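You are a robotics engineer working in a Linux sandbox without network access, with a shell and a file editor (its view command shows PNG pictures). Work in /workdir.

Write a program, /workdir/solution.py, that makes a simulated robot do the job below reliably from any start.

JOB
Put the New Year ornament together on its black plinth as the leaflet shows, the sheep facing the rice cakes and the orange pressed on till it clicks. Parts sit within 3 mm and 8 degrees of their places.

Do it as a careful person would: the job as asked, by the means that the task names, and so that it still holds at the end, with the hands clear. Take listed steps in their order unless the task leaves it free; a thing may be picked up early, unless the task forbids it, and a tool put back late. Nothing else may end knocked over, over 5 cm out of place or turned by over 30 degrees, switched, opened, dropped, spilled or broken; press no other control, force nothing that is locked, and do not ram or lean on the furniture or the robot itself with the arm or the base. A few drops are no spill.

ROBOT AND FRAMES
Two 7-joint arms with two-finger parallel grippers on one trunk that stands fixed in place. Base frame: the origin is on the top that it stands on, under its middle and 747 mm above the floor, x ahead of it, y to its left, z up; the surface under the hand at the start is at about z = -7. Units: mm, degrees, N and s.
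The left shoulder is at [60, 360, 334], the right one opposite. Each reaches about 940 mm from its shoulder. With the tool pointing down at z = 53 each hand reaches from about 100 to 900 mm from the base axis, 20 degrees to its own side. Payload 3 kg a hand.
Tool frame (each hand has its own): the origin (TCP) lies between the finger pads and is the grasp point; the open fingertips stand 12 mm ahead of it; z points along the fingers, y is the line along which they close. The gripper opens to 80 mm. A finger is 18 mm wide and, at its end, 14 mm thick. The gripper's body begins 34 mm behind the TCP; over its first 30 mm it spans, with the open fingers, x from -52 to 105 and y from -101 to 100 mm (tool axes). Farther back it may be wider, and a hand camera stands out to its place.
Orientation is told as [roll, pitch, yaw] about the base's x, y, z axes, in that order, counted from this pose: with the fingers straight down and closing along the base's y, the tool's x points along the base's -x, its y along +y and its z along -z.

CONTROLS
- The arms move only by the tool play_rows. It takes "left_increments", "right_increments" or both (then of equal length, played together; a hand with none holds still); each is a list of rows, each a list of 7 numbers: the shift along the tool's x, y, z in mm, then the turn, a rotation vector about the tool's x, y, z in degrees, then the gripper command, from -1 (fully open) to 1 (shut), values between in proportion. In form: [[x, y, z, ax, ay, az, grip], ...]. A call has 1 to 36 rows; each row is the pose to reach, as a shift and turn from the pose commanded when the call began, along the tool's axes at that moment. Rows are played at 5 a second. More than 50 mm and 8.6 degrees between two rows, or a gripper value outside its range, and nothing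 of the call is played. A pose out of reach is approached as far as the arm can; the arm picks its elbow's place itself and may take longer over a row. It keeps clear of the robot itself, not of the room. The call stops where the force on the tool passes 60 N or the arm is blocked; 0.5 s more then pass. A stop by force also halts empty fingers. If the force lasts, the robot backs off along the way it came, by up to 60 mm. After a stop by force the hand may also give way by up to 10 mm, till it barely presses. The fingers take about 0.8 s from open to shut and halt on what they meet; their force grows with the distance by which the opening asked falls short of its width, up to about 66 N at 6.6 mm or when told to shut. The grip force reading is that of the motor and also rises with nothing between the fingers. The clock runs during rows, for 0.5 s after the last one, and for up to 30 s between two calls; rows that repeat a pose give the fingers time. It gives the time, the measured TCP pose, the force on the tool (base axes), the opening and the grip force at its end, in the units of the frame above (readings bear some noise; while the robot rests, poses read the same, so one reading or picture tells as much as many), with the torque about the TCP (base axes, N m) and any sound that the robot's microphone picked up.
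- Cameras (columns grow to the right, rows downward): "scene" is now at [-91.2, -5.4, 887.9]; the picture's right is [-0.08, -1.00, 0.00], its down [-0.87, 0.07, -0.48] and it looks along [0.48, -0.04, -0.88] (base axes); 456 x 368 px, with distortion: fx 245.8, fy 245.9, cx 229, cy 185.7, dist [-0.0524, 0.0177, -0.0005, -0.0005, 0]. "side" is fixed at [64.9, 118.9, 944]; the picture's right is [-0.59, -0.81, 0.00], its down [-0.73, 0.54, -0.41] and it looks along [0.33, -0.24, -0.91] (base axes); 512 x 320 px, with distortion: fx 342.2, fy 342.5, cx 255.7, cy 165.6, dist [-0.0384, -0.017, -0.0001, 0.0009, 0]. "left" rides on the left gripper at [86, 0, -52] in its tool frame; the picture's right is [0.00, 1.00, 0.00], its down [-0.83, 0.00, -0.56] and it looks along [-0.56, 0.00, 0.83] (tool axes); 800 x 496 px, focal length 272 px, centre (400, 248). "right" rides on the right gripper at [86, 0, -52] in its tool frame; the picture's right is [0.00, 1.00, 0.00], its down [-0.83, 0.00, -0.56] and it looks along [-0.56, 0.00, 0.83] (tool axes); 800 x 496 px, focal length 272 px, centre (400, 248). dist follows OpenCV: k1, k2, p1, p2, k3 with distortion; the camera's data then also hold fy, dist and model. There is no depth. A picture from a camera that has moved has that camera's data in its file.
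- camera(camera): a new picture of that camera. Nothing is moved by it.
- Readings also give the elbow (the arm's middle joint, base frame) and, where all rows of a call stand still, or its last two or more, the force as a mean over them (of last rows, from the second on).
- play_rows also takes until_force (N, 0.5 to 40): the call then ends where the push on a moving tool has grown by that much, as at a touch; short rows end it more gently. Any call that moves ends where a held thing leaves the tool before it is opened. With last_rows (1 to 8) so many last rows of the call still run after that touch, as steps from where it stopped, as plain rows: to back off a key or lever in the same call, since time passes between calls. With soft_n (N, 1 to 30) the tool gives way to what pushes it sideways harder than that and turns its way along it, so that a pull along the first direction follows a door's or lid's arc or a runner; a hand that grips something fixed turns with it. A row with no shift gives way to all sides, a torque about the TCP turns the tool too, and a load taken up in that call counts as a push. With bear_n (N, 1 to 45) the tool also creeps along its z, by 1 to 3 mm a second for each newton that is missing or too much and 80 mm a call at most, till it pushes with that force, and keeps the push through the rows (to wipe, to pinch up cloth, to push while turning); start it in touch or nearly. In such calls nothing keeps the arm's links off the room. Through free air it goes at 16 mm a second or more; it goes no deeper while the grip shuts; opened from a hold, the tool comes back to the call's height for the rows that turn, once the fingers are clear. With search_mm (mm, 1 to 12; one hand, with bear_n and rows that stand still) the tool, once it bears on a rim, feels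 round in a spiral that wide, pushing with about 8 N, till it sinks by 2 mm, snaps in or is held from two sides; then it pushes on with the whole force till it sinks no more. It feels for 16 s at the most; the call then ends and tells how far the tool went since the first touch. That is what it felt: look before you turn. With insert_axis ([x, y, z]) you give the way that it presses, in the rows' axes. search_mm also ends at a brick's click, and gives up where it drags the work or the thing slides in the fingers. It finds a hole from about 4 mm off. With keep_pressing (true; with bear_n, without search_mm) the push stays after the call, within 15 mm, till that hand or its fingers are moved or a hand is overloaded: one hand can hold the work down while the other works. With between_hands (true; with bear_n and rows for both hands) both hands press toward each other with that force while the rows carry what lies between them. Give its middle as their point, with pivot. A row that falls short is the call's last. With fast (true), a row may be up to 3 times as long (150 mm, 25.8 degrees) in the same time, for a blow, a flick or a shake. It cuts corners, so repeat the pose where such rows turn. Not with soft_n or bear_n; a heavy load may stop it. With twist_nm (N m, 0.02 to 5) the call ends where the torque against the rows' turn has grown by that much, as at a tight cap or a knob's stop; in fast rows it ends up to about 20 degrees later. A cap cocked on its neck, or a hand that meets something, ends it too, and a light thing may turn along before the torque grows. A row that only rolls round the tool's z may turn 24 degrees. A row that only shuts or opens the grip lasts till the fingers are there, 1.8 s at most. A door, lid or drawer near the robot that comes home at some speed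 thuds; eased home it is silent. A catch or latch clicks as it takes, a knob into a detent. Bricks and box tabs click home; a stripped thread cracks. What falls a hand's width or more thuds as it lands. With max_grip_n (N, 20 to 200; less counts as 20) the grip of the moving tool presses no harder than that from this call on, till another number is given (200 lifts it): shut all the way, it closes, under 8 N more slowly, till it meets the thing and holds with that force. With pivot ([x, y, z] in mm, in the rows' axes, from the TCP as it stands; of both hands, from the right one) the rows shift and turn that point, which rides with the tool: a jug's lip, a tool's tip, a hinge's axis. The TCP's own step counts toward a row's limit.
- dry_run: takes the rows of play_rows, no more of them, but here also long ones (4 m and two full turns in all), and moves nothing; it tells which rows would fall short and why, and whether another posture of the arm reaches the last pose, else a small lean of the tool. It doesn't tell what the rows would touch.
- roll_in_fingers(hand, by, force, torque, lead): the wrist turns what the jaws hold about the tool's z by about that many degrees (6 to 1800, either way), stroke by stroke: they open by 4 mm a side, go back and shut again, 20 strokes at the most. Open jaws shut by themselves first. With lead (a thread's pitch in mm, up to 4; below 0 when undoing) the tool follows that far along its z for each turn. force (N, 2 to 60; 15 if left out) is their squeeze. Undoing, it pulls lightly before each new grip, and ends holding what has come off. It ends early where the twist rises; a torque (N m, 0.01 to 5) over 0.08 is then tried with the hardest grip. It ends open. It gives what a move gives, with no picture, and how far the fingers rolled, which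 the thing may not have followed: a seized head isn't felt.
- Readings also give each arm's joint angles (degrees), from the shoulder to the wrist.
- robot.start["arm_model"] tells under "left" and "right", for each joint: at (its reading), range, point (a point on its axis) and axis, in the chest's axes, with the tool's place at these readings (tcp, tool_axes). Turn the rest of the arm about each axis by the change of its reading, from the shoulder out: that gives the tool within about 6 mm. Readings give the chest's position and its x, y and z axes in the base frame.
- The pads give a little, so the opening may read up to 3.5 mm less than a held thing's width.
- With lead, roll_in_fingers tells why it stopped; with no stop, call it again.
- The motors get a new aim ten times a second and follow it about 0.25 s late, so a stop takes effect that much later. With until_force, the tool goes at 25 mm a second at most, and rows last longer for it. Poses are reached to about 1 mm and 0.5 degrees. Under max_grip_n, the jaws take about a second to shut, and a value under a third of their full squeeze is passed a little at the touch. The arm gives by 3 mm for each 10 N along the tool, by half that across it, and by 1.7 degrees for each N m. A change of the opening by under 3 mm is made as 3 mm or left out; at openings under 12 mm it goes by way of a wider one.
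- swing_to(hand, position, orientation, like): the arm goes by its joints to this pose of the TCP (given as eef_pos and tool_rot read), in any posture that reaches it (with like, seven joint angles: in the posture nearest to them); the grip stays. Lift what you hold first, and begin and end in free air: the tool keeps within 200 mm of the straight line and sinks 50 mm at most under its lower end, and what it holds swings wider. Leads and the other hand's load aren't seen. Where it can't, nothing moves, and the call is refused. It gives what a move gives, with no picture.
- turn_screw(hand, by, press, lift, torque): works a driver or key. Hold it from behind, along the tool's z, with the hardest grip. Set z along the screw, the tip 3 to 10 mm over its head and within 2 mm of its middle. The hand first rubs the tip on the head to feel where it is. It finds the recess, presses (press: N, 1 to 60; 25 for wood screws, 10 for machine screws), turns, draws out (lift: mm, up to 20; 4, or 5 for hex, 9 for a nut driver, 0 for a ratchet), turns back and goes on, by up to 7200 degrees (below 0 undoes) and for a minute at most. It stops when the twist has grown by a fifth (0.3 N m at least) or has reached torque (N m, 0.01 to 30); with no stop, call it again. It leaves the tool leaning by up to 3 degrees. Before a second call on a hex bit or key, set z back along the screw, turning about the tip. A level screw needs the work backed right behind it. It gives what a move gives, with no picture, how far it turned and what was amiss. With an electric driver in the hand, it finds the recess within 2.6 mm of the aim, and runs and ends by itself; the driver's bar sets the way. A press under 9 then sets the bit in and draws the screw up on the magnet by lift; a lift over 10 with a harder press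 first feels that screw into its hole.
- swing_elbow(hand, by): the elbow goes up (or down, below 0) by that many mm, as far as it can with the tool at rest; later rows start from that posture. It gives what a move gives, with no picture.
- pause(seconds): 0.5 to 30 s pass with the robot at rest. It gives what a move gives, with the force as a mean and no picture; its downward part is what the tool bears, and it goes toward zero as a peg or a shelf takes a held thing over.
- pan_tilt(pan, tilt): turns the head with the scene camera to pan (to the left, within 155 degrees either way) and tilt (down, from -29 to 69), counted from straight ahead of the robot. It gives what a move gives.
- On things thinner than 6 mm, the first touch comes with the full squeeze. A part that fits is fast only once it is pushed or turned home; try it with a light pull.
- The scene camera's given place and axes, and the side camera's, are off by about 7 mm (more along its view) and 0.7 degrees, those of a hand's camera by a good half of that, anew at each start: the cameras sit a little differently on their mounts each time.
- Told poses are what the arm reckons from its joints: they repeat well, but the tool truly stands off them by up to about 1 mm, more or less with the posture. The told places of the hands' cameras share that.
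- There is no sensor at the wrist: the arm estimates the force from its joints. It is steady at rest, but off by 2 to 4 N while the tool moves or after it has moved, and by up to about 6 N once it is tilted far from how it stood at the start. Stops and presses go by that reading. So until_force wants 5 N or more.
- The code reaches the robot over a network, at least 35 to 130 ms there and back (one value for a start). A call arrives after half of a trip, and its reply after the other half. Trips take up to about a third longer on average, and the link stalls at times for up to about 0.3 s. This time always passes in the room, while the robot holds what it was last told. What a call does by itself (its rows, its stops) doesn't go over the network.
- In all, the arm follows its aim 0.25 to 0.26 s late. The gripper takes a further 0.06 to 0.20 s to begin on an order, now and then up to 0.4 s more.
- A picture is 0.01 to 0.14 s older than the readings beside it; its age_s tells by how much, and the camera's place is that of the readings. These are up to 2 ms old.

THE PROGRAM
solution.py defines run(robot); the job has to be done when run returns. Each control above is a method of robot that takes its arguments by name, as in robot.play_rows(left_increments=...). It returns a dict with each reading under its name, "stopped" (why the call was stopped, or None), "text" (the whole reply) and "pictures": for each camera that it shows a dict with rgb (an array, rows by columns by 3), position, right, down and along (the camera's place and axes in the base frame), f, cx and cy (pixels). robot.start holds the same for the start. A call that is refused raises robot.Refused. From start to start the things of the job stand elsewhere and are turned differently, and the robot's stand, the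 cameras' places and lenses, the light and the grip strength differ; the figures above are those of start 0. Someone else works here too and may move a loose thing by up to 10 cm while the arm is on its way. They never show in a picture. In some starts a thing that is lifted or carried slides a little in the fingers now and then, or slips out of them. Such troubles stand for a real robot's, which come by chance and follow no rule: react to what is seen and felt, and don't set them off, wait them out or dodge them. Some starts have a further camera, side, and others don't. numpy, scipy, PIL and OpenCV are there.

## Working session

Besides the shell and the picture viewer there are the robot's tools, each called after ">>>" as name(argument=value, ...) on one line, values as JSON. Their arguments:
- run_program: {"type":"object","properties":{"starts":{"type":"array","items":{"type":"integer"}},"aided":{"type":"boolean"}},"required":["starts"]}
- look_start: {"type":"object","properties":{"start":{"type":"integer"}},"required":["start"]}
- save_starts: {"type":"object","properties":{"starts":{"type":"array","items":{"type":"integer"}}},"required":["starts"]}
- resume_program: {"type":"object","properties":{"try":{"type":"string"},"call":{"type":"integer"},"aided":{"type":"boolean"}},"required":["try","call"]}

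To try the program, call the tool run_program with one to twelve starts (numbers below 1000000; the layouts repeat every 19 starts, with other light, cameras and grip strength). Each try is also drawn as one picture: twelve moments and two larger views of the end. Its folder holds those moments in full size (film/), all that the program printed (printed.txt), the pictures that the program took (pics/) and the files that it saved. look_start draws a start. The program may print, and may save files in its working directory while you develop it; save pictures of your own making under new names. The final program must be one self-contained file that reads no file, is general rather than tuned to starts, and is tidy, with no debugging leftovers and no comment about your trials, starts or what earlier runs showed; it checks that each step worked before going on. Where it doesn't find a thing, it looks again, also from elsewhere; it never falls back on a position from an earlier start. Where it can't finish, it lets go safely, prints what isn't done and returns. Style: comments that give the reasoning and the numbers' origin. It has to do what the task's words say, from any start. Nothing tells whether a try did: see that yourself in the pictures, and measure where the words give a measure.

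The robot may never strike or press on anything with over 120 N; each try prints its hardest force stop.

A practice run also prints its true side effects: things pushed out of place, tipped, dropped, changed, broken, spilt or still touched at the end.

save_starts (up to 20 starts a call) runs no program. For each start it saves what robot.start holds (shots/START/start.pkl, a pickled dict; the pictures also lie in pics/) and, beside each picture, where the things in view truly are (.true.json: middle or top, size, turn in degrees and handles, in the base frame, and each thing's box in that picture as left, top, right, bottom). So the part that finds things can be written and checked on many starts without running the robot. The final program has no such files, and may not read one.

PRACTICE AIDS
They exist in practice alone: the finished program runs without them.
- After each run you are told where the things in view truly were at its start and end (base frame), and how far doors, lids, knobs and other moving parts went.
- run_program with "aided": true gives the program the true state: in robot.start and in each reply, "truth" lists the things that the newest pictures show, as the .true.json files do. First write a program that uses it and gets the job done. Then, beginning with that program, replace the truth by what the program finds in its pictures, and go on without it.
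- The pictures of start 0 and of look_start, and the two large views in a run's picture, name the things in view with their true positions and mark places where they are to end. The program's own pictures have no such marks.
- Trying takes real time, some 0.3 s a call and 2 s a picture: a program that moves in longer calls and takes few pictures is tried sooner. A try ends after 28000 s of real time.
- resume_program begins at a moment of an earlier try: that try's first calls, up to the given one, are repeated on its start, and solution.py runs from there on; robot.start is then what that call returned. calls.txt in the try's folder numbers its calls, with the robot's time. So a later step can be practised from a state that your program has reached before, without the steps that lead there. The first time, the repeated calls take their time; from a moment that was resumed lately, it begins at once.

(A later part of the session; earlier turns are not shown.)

View /workdir/v/scenes.png

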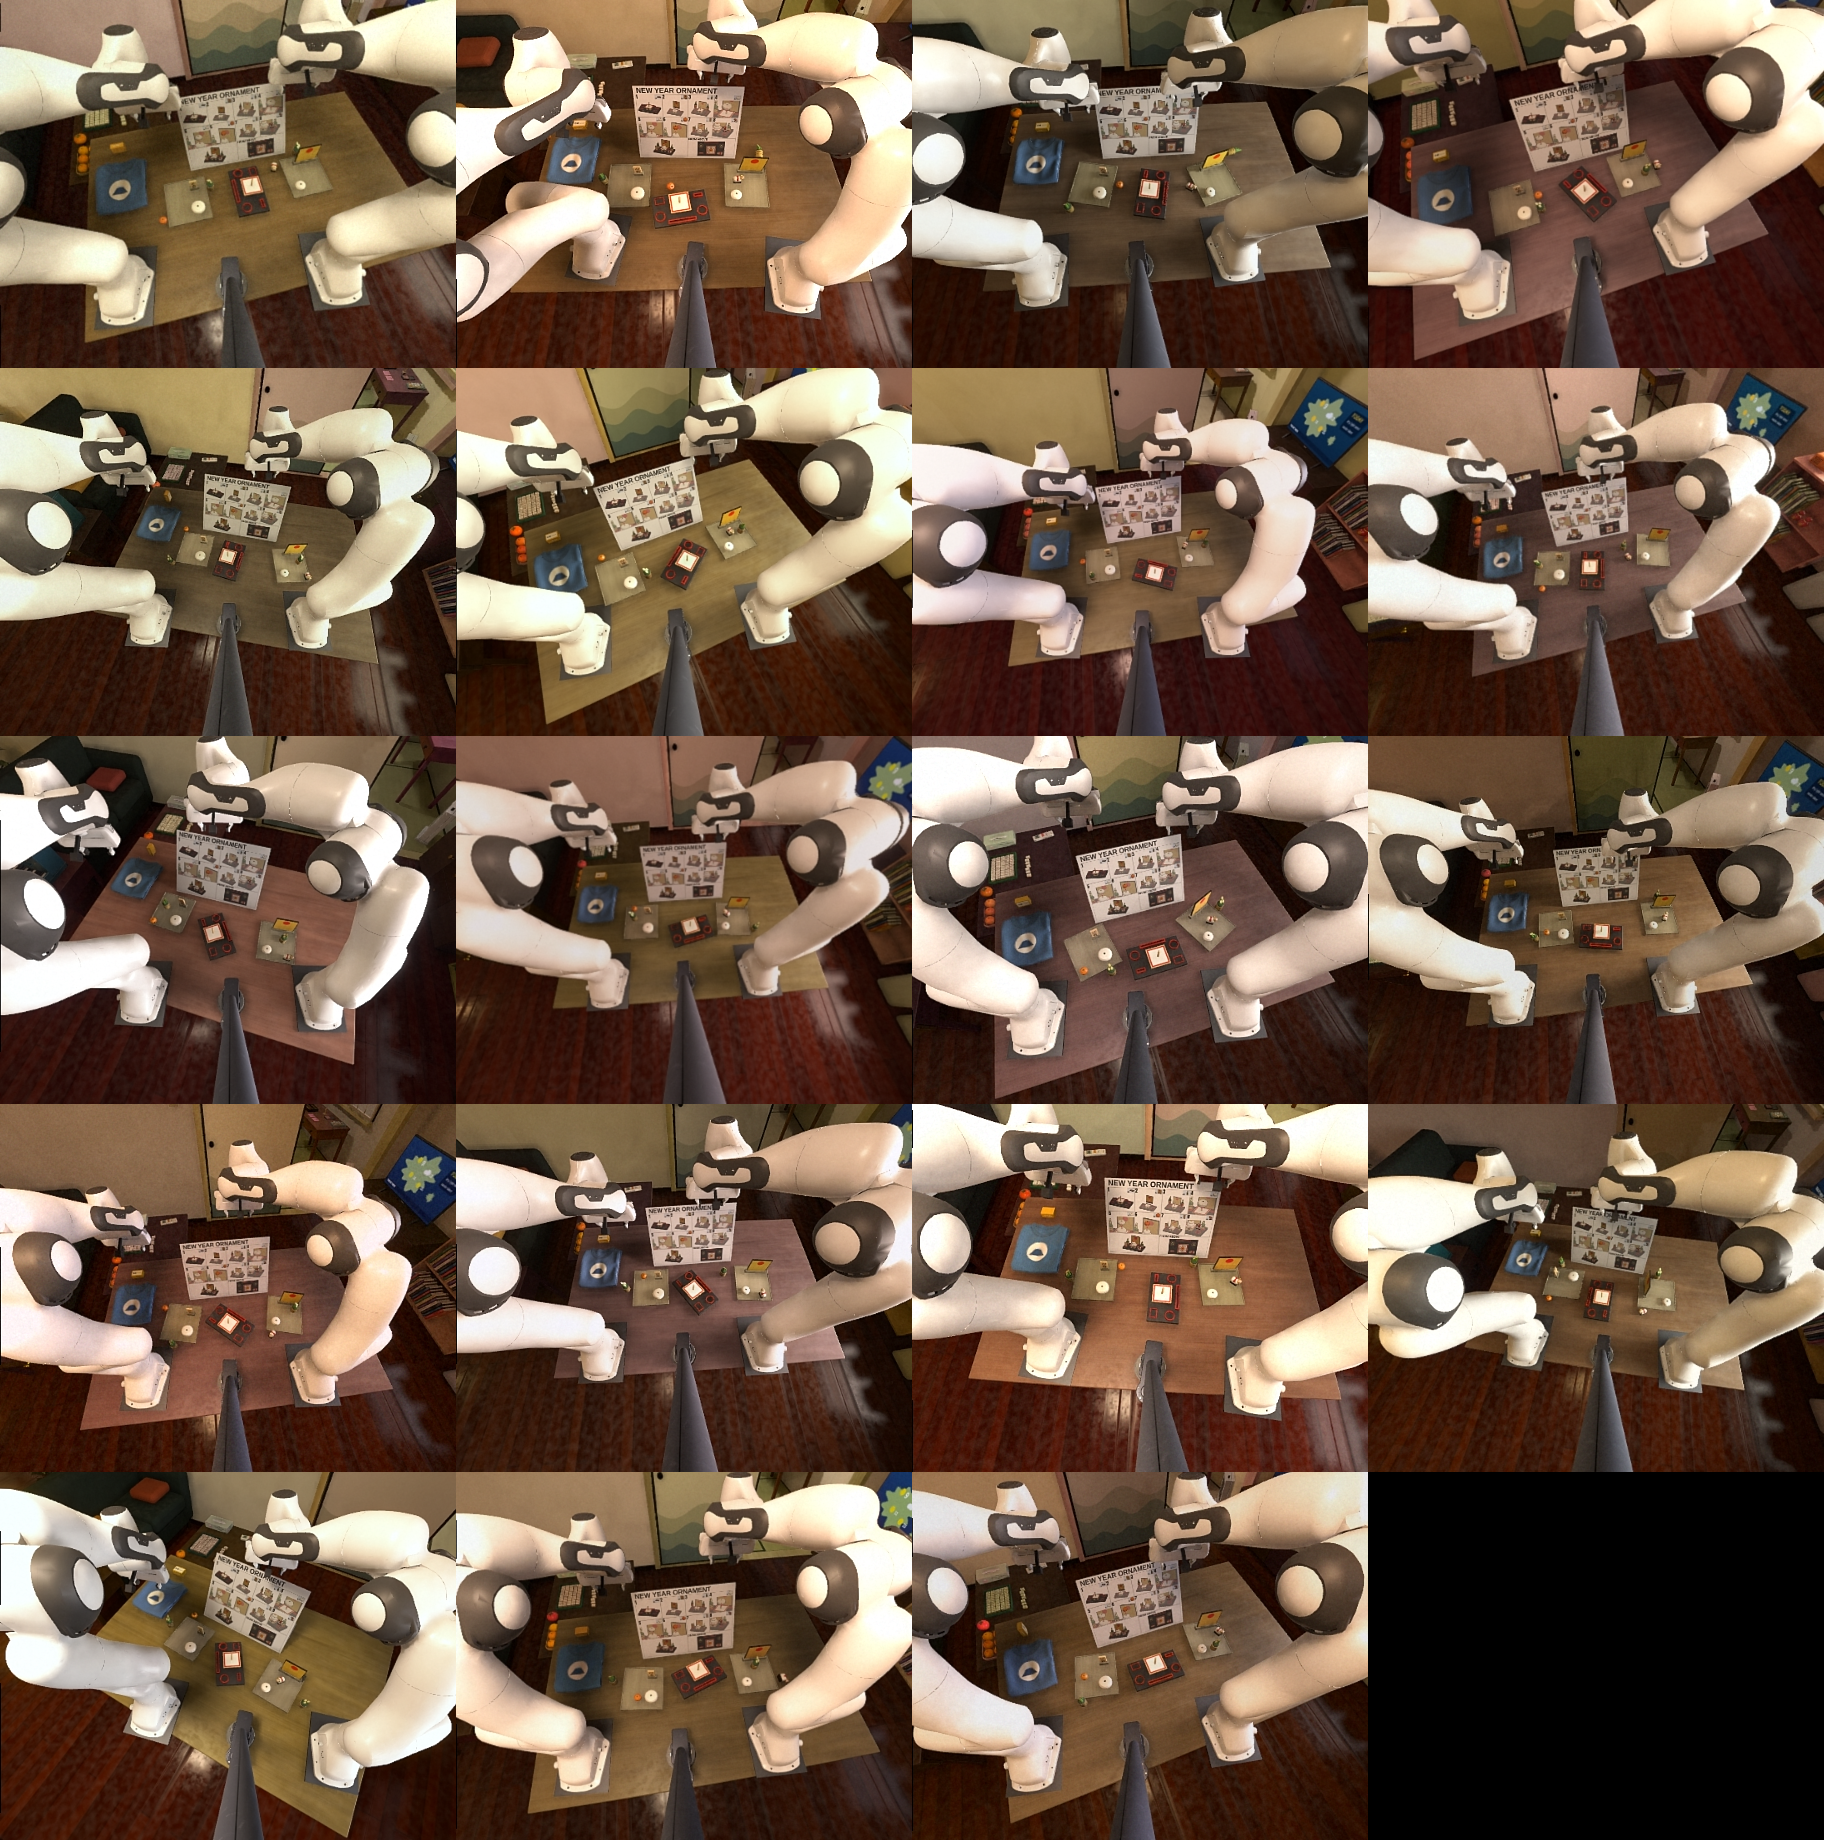

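```bash
cd /workdir; python3 -c "
from PIL import Image
ims=[Image.open(f'shots/{s}/pics/000_right.png').rotate(180) for s in range(0,12)]
W=Image.new('RGB',(800*3,496*4))
for k,i in enumerate(ims): W.paste(i,((k%3)*800,(k//3)*496))
W.resize((1920,1587)).save('v/rights.png')
"; ls runs/*/*
```

```text
000_left.json
000_left.png
000_right.json
000_right.png
000_scene.json
000_scene.png
000_side.json
000_side.png
```

View /workdir/v/rights.png

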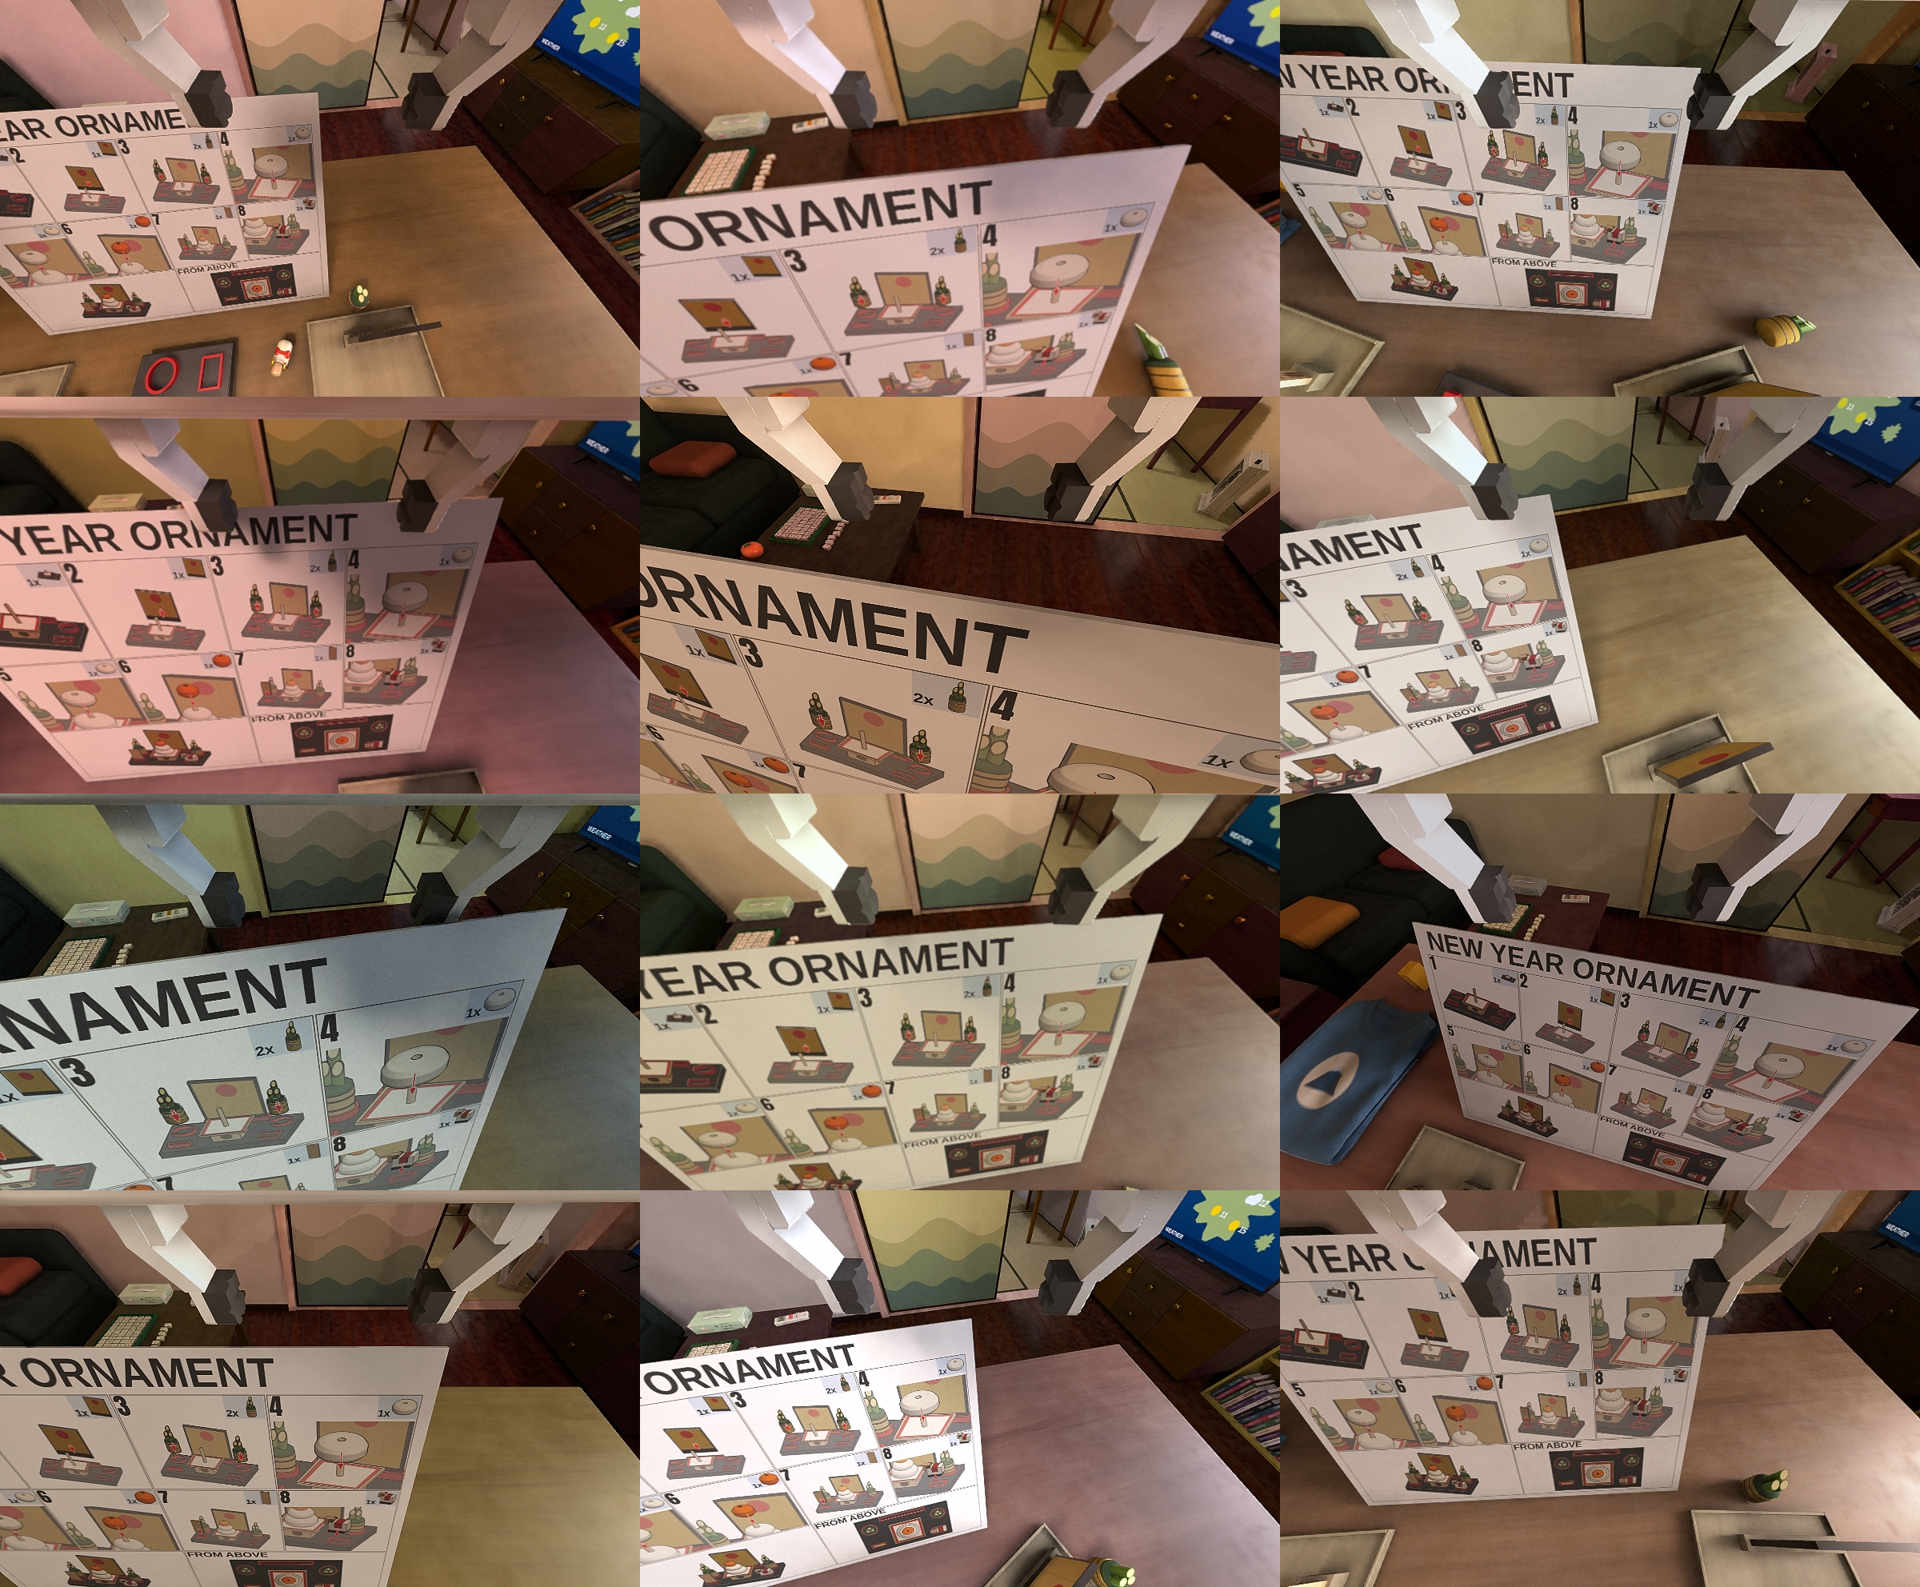

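View /workdir/runs/002_start1/pics/000_scene.png

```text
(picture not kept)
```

```bash
mkdir -p /workdir/dev && cd /workdir && cat > dev/lib0.py <<'EOF'
import numpy as np, pickle, time
from scipy.spatial.transform import Rotation as Rot
R0 = np.diag([-1.0, 1.0, -1.0])
def rpy2R(r): return Rot.from_euler('xyz', r, degrees=True).as_matrix() @ R0
def R2rpy(R): return Rot.from_matrix(R @ R0).as_euler('xyz', degrees=True)
def Rz(a): return Rot.from_euler('z', a, degrees=True).as_matrix()
def Ry(a): return Rot.from_euler('y', a, degrees=True).as_matrix()
def Rx(a): return Rot.from_euler('x', a, degrees=True).as_matrix()
CAM = np.array([86., 0, -52])
class Bot:
    def __init__(s, robot):
        s.r = robot; s.last = robot.start; s.grip = {'left': -1., 'right': -1.}; s.log = []
    def pose(s, h): return np.array(s.last[h + '_eef_pos'], float), rpy2R(s.last[h + '_tool_rot'])
    def go(s, h, p, R, step=45, astep=8, grip=None, **kw):
        if grip is not None: s.grip[h] = grip
        while True:
            p0, R0_ = s.pose(h)
            d = R0_.T @ (np.array(p, float) - p0); w = Rot.from_matrix(R0_.T @ R).as_rotvec(degrees=True)
            n = max(1, int(np.ceil(max(np.linalg.norm(d) / step, np.linalg.norm(w) / astep))))
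            rows = [list(map(float, np.r_[d * k / n, w * k / n, s.grip[h]])) for k in range(1, min(n, 36) + 1)]
            s.last = s.r.play_rows(**{h + '_increments': rows}, **kw)
            if n <= 36 or s.last['stopped']: break
        p1, R1 = s.pose(h)
        print('go', h, np.round(p, 1), 'err', np.round(p1 - p, 1), round(np.linalg.norm(Rot.from_matrix(R1.T @ R).as_rotvec(degrees=True)), 2), s.last['stopped'], s.last[h + '_joint angles'], list(s.last.get('pictures', {})), s.last['time_s'])
        return s.last
    def snap(s, cam, tag=''):
        o = s.r.camera(camera=cam)
        s.log.append((tag, cam, o['pictures'][cam], {k: v for k, v in s.last.items() if k != 'pictures'}, o.get('truth')))
        return o
    def look(s, h, target, dist, yaw, pitch, tag=''):
        R = Rz(yaw) @ Ry(pitch) @ R0
        al = R @ np.array([-0.5618, 0, 0.8273])
        c = np.array(target, float) - al * dist
        s.go(h, c - R @ CAM, R)
        return s.snap(h, tag)
    def save(s): pickle.dump(s.log, open('log.pkl', 'wb'))
EOF
cat dev/lib0.py > solution.py; cat >> solution.py <<'EOF'
def run(robot):
    b = Bot(robot)
    T = {}
    print(robot.start.keys())
    tr = robot.start['truth']
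    print(type(tr), tr)
    b.go('left', [350, 420, 350], R0)
    print(b.last['text']); print(b.last.keys())
    b.go('right', [450, -200, 380], R0)
    b.go('right', [400, -60, 380], R0)
    # leaflet
    o = b.look('right', [575, -62, 150], 270, 8, -25, 'leaf')
    print(o.keys(), o['text'])
    for dy in (-130, 0, 130):
        b.look('right', [550 - dy * .14, -62 + dy, 100], 170, 8, -10, 'leaf')
    b.go('right', [400, -97, 250], R0)
    b.look('right', [352, -97, 20], 220, 0, 30, 'plinth')
    b.look('right', [352, -97, 20], 200, 45, 0, 'plinth')
    b.look('right', [352, -97, 20], 200, 97, 0, 'plinth')
    b.look('right', [352, -97, 20], 190, 0, 0, 'plinth')
    b.go('right', [400, -250, 250], R0)
    b.look('right', [440, -300, 20], 220, 0, 0, 'parts')
    b.look('right', [355, -311, 10], 140, 0, 0, 'parts')
    b.go('right', [400, -250, 250], R0)
    b.look('right', [446, -216, 10], 140, 0, 10, 'parts')
    b.go('right', [400, -300, 350], R0)
    b.go('left', [350, 200, 250], R0)
    b.look('left', [350, 110, 20], 200, 0, 0, 'parts')
    b.look('left', [381, 80, 40], 150, 0, 0, 'parts')
    b.look('left', [253, 240, 10], 130, 0, 0, 'parts')
    b.save()
EOF
```

```text
(no output)
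```

>>> run_program(starts=[0], aided=true)

```text
start 0: the program ran to its end; ended at 40 s after 36 calls; force stops 0; side effects: none; picture: runs/003_start0/film.png
truly, at the start (base frame, mm): ornament plinth middle [352.0, -97.0, 42.0], turned 7.0 degrees; large rice cake middle [294.0, 104.0, 9.0], turned -81.0 degrees; small rice cake middle [355.0, -311.0, 8.0], turned -81.0 degrees; gold screen middle [472.0, -355.0, 53.0], turned -81.0 degrees; bamboo decoration middle [381.0, 53.0, 31.0], turned 26.0 degrees; bamboo decoration middle [520.0, -327.0, 31.0], turned -40.0 degrees; greeting sign middle [383.0, 118.0, 29.0], turned -81.0 degrees; clay sheep middle [446.0, -216.0, 12.0], turned -15.0 degrees; wooden orange middle [253.0, 240.0, 4.0], turned 164.0 degrees; ornament leaflet middle [593.0, -62.0, 126.0], turned -82.0 degrees; rice cake board middle [330.0, 148.0, 4.0], turned -81.0 degrees; blue t-shirt middle [415.0, 420.0, 4.0], its own corners (two of the hem, then the upper outer ends) [[530.0, 462.0, 4.0], [540.0, 396.0, 1.0], [455.0, 353.0, 2.0], [435.0, 497.0, 4.0]], the middle of its top edge [537.0, 441.0, 0.0], 27% lying open; gold screen board middle [409.0, -346.0, 4.0], turned -81.0 degrees; yuzu soap middle [611.0, 456.0, 12.0], turned -81.0 degrees
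truly, at the end (base frame, mm): ornament plinth middle [352.0, -97.0, 42.0], turned 7.0 degrees; large rice cake middle [294.0, 104.0, 9.0], turned -81.0 degrees; small rice cake middle [355.0, -311.0, 8.0], turned -81.0 degrees; gold screen middle [472.0, -355.0, 53.0], turned -81.0 degrees; bamboo decoration middle [381.0, 53.0, 31.0], turned 26.0 degrees; bamboo decoration middle [520.0, -327.0, 31.0], turned -40.0 degrees; greeting sign middle [383.0, 118.0, 29.0], turned -81.0 degrees; clay sheep middle [446.0, -216.0, 12.0], turned -15.0 degrees; wooden orange middle [253.0, 240.0, 4.0], turned 164.0 degrees; rice cake board middle [330.0, 148.0, 4.0], turned -81.0 degrees; blue t-shirt middle [415.0, 420.0, 4.0], its own corners (two of the hem, then the upper outer ends) [[530.0, 462.0, 4.0], [540.0, 396.0, 1.0], [455.0, 353.0, 2.0], [435.0, 497.0, 4.0]], the middle of its top edge [537.0, 441.0, 0.0], 27% lying open; gold screen board middle [409.0, -346.0, 4.0], turned -81.0 degrees; ornament leaflet middle [593.0, -62.0, 126.0], turned -82.0 degrees; yuzu soap middle [611.0, 456.0, 12.0], turned -81.0 degrees
t_elbow', "left joints allow a turn about the tool's z of", 'chest position', 'chest axes', 'head pan, tilt', 'truth', 'pictures'])
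go right [ 450 -200  380] err [-0.3 -0.8  0.2] 0.25 None [10.0, -24.7, 10.9, 136.4, 4.7, 67.7, 18.3] [] 3.0
go right [400 -60 380] err [ 0.7 -0.4  0. ] 0.1 None [16.0, -19.8, 22.9, 130.9, 8.2, 67.8, 34.6] [] 5.1
go right [444.3 -80.4 277.6] err [-1.1  1.1  0.7] 0.45 None [8.9, -17.9, 29.5, 152.3, -9.2, 22.1, 38.4] [] 7.2
dict_keys(['stopped', 'text', 'taken', 'truth', 'pictures']) taken
go right [ 543.7 -195.4  185.6] err [ 0.4 -0.6 -0. ] 0.39 None [1.4, 4.0, 17.1, 141.5, -6.1, 25.1, 15.6] [] 8.7
go right [525.5 -65.4 185.6] err [ 1.2 -0.2 -0.8] 0.39 None [11.9, 10.5, 20.4, 132.8, -16.6, 29.1, 37.8] [] 10.7
go right [507.3  64.6 185.6] err [-1.1  1.3  0.4] 0.44 None [23.7, 20.6, 21.4, 117.6, -22.8, 37.2, 53.1] [] 12.0
go right [400 -97 250] err [ 1.  -1.4 -1.2] 0.76 None [16.0, -14.7, 21.6, 147.3, 8.1, 46.1, 31.1] [] 13.7
go right [384.4 -97.  151.4] err [-0.1 -0.8  0.3] 0.37 None [14.4, 9.7, 18.6, 134.6, 14.3, 62.8, 23.9] [] 15.0
go right [ 333.4 -115.6  133.5] err [-0.1  0.  -0.3] 0.14 None [19.8, -6.9, 23.6, 162.2, 6.6, 24.4, -7.6] [] 17.1
go right [ 355.2 -123.2  133.5] err [-0.5 -0.  -0.4] 0.24 None [22.5, -4.9, 17.0, 160.1, 3.4, 24.8, -60.7] [] 19.2
go right [331.3 -97.  125.2] err [0.5 0.3 0.5] 0.4 None [18.2, -3.6, 26.8, 160.3, 4.2, 22.9, 41.5] [] 22.4
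go right [ 400 -250  250] err [ 0.2  0.7 -0.3] 0.14 None [9.7, -27.4, 8.8, 159.2, 5.5, 48.0, 14.0] [] 24.8
go right [ 402.4 -300.   150. ] err [ 0.2  0.1 -0.5] 0.46 None [5.5, -12.8, 5.0, 165.5, 2.8, 27.3, 7.5] [] 26.0
go right [ 362.3 -311.    73.8] err [-0.   0.6  0.2] 0.17 None [4.2, 0.2, 5.1, 171.9, 0.4, 7.7, 9.1] [] 27.1
go right [ 400 -250  250] err [0.4 0.  0.1] 0.17 None [9.5, -27.5, 8.9, 159.2, 5.5, 48.0, 13.9] [] 28.9
go right [ 464.3 -216.    71.6] err [ 0.2 -1.  -0.3] 0.83 None [8.9, 15.1, 9.4, 144.0, -0.1, 30.7, 18.5] [] 30.5
go right [ 400 -300  350] err [ 0.3 -2.4 -0.5] 0.73 None [4.7, -37.8, 4.1, 151.3, 3.5, 66.4, 6.3] [] 32.5
go left [350 200 250] err [0.3 0.4 0.1] 0.37 None [16.8, -33.5, 13.2, 163.2, 9.0, 50.0, 22.2] [] 34.3
go left [323.6 110.  133.5] err [-0.2 -0.7  0.9] 0.22 None [19.4, -7.8, 26.1, 162.8, 8.4, 24.5, 37.4] [] 35.7
go left [382.7  80.  112.1] err [ 1.   0.7 -0.2] 0.28 None [15.6, 6.3, 24.0, 151.3, -6.9, 22.9, 46.0] [] 37.0
go left [266.  240.   65.5] err [ 2.3 -3.1  0.4] 0.32 None [-35.1, -36.7, 97.3, 173.8, 89.0, 36.3, -24.9] [] 40.2
```

```bash
cd /workdir; ls -R runs/003_start0 | head -80; head -c 5000 runs/003_start0/printed.txt | cut -c1-600; cat runs/003_start0/calls.txt | head -20
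```

```text
runs/003_start0:
calls.txt
film
film.png
log.pkl
pics
printed.txt
solution.py

runs/003_start0/film:
00_0s.png
01_5s.png
02_5s.png
03_11s.png
04_17s.png
05_22s.png
06_22s.png
07_29s.png
08_34s.png
09_40s.png
10_40s.png
11_40s.png

runs/003_start0/pics:
000_left.json
000_left.png
000_right.json
000_right.png
000_scene.json
000_scene.png
000_side.json
000_side.png
006_right.json
006_right.png
008_right.json
008_right.png
011_right.json
011_right.png
013_right.json
013_right.png
016_right.json
016_right.png
019_right.json
019_right.png
021_right.json
021_right.png
024_right.json
024_right.png
027_right.json
027_right.png
029_right.json
029_right.png
033_right.json
033_right.png
038_left.json
038_left.png
040_left.json
040_left.png
043_left.json
043_left.png
dict_keys(['stopped', 'text', 'time_s', 'left_eef_pos', 'left_tool_rot', 'left_force', 'left_wrist_torque', 'left_finger_gap', 'left_grip_force', 'left_joint angles', 'left_elbow', 'right_eef_pos', 'right_tool_rot', 'right_force', 'right_wrist_torque', 'right_finger_gap', 'right_grip_force', 'right_joint angles', 'right_elbow', 'chest position', 'chest axes', 'head pan, tilt', 'truth', 'pictures', 'arm_model'])
<class 'list'> [{'name': 'ornament plinth', 'centre': [352.0, -97.0, 42.0], 'size': [207.0, 122.0, 98.0], 'yaw': 7.0, 'tilt': 0, 'foot_top_z': [-7.0, 91.0]}, {'name': 'large rice cake', 'centre': [294.0, 104.0, 9.0], 'size': [53.0, 53.0, 22.0], 'yaw': -81.0, 'tilt': 0, 'foot_top_z': [-1.0, 20.0]}, {'name': 'small rice cake', 'centre': [355.0, -311.0, 8.0], 'size': [41.0, 41.0, 18.0], 'yaw': -81.0, 'tilt': 0, 'foot_top_z': [-1.0, 16.0]}, {'name': 'gold screen', 'centre': [472.0, -355.0, 53.0], 'size': [94.0, 6.0, 108.0], 'yaw': -81.0, 'tilt': 0, 'foot_top_z': [-1.0, 107.0]}, {'name': 'bamboo de
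go left [350 420 350] err [-0.9 -0.4 -1. ] 0.33 None [0.0, -49.4, -10.3, 157.7, -7.9, 71.3, -4.2] [] 1.8
time_s: 1.8
left_eef_pos: [349.1, 419.6, 349.0]
left_tool_rot: [-0.3, -0.1, -0.1]
left_force: [3.2, -0.7, 1.5]
left_wrist_torque: [0.1, 0.18, -0.02]
left_finger_gap: 80.0
left_grip_force: 0.1
left_joint angles: [0.0, -49.4, -10.3, 157.7, -7.9, 71.3, -4.2]
left_elbow: [-127.0, 374.8, 601.0]
right_eef_pos: [544.6, -263.8, 331.1]
right_tool_rot: [0.0, 0.0, 0.0]
right_force: [0.2, -0.1, 0.9]
right_wrist_torque: [-0.03, 0.0, -0.11]
right_finger_gap: 80.0
right_grip_force: 0.1
right_joint angles: [5.3, -9.0, 5.8, 129.0, 1.1, 60.0, 10.5]
right_elbow: [90.9, -349.1, 658.9]
left joints allow a turn about the tool's z of: [250.0, -190.0]
chest position: [0.1, -0.0, 334.1]
chest axes: [[1.0, 0.0001, 0.0], [-0.0001, 1.0, 0.0], [0.0, 0.0, 1.0]]
head pan, tilt: [-4.5, 61.3]
dict_keys(['stopped', 'text', 'time_s', 'left_eef_pos', 'left_tool_rot', 'left_force', 'left_wrist_torque', 'left_finger_gap', 'left_grip_force', 'left_joint angles', 'left_elbow', 'right_eef_pos', 'right_tool_rot', 'right_force', 'right_wrist_torque', 'right_finger_gap', 'right_grip_force', 'right_joint angles', 'right_elbow', "left joints allow a turn about the tool's z of", 'chest position', 'chest axes', 'head pan, tilt', 'truth', 'pictures'])
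go right [ 450 -200  380] err [-0.3 -0.8  0.2] 0.25 None [10.0, -24.7, 10.9, 136.4, 4.7, 67.7, 18.3] [] 3.0
go right [400 -60 380] err [ 0.7 -0.4  0. ] 0.1 None [16.0, -19.8, 22.9, 130.9, 8.2, 67.8, 34.6] [] 5.1
go right [444.3 -80.4 277.6] err [-1.1  1.1  0.7] 0.45 None [8.9, -17.9, 29.5, 152.3, -9.2, 22.1, 38.4] [] 7.2
dict_keys(['stopped', 'text', 'taken', 'truth', 'pictures']) taken
go right [ 543.7 -195.4  185.6] err [ 0.4 -0.6 -0. ] 0.39 None [1.4, 4.0, 17.1, 141.5, -6.1, 25.1, 15.6] [] 8.7
go right [525.5 -65.4 185.6] err [ 1.2 -0.2 -0.8] 0.39 None [11.9, 10.5, 20.4, 132.8, -16.6, 29.1, 37.8] [] 10.7
go right [507.3  64.6 185.6] err [-1.1  1.3  0.4] 0.44 None [23.7, 20.6, 21.4, 117.6, -22.8, 37.2, 53.1] [] 12.0
go right [400 -97 250] err [ 1.  -1.4 -1.2] 0.76 None [16.0, -14.7, 21.6, 147.3, 8.1, 46.1, 31.1] [] 13.7
go right [384.4 -97.  151.4] err [-0.1 -0.8  0.3] 0.37 None [14.4, 9.7, 18.6, 134.6, 14.3, 62.8, 23.9] [] 15.0
go right [ 333.4 -115.6  133.5] err [-0.1  0.  -0.3] 0.14 None [19.8, -6.9, 23.6, 162.2, 6.6, 24.4, -7.6] [] 17.1
go right [ 355.2 -123
1 1.8 s play_rows
2 3.0 s play_rows
3 5.1 s play_rows
4 7.2 s play_rows
5 7.3 s camera
6 8.7 s play_rows
7 8.8 s camera
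8 10.7 s play_rows
9 10.8 s camera
10 12.0 s play_rows
11 12.1 s camera
12 13.7 s play_rows
13 15.0 s play_rows
14 15.1 s camera
15 17.1 s play_rows
16 17.2 s camera
17 19.2 s play_rows
18 19.2 s camera
19 22.4 s play_rows
20 22.5 s camera
```

View /workdir/runs/003_start0/film.png

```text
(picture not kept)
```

```bash
cd /workdir; cat > dev/mont.py <<'EOF'
import sys
from PIL import Image
out=sys.argv[1]; cols=int(sys.argv[2]); sc=float(sys.argv[3]); rot=int(sys.argv[4]); fs=sys.argv[5:]
ims=[Image.open(f).convert('RGB').rotate(rot) for f in fs]
w=max(i.size[0] for i in ims); h=max(i.size[1] for i in ims)
W=Image.new('RGB',(w*cols,h*((len(ims)+cols-1)//cols)))
for k,i in enumerate(ims): W.paste(i,((k%cols)*w,(k//cols)*h))
W.resize((int(W.size[0]*sc),int(W.size[1]*sc)),Image.LANCZOS).save(out)
EOF
P=runs/003_start0/pics; python3 dev/mont.py v/a.png 2 1.25 180 $P/006_right.png $P/008_right.png $P/011_right.png $P/013_right.png; python3 dev/mont.py v/b.png 2 1.25 180 $P/016_right.png $P/019_right.png $P/021_right.png $P/024_right.png;  python3 dev/mont.py v/c.png 2 1.2 180 $P/027_right.png $P/029_right.png $P/033_right.png $P/038_left.png $P/040_left.png $P/043_left.png
```

```text
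(no output)
```

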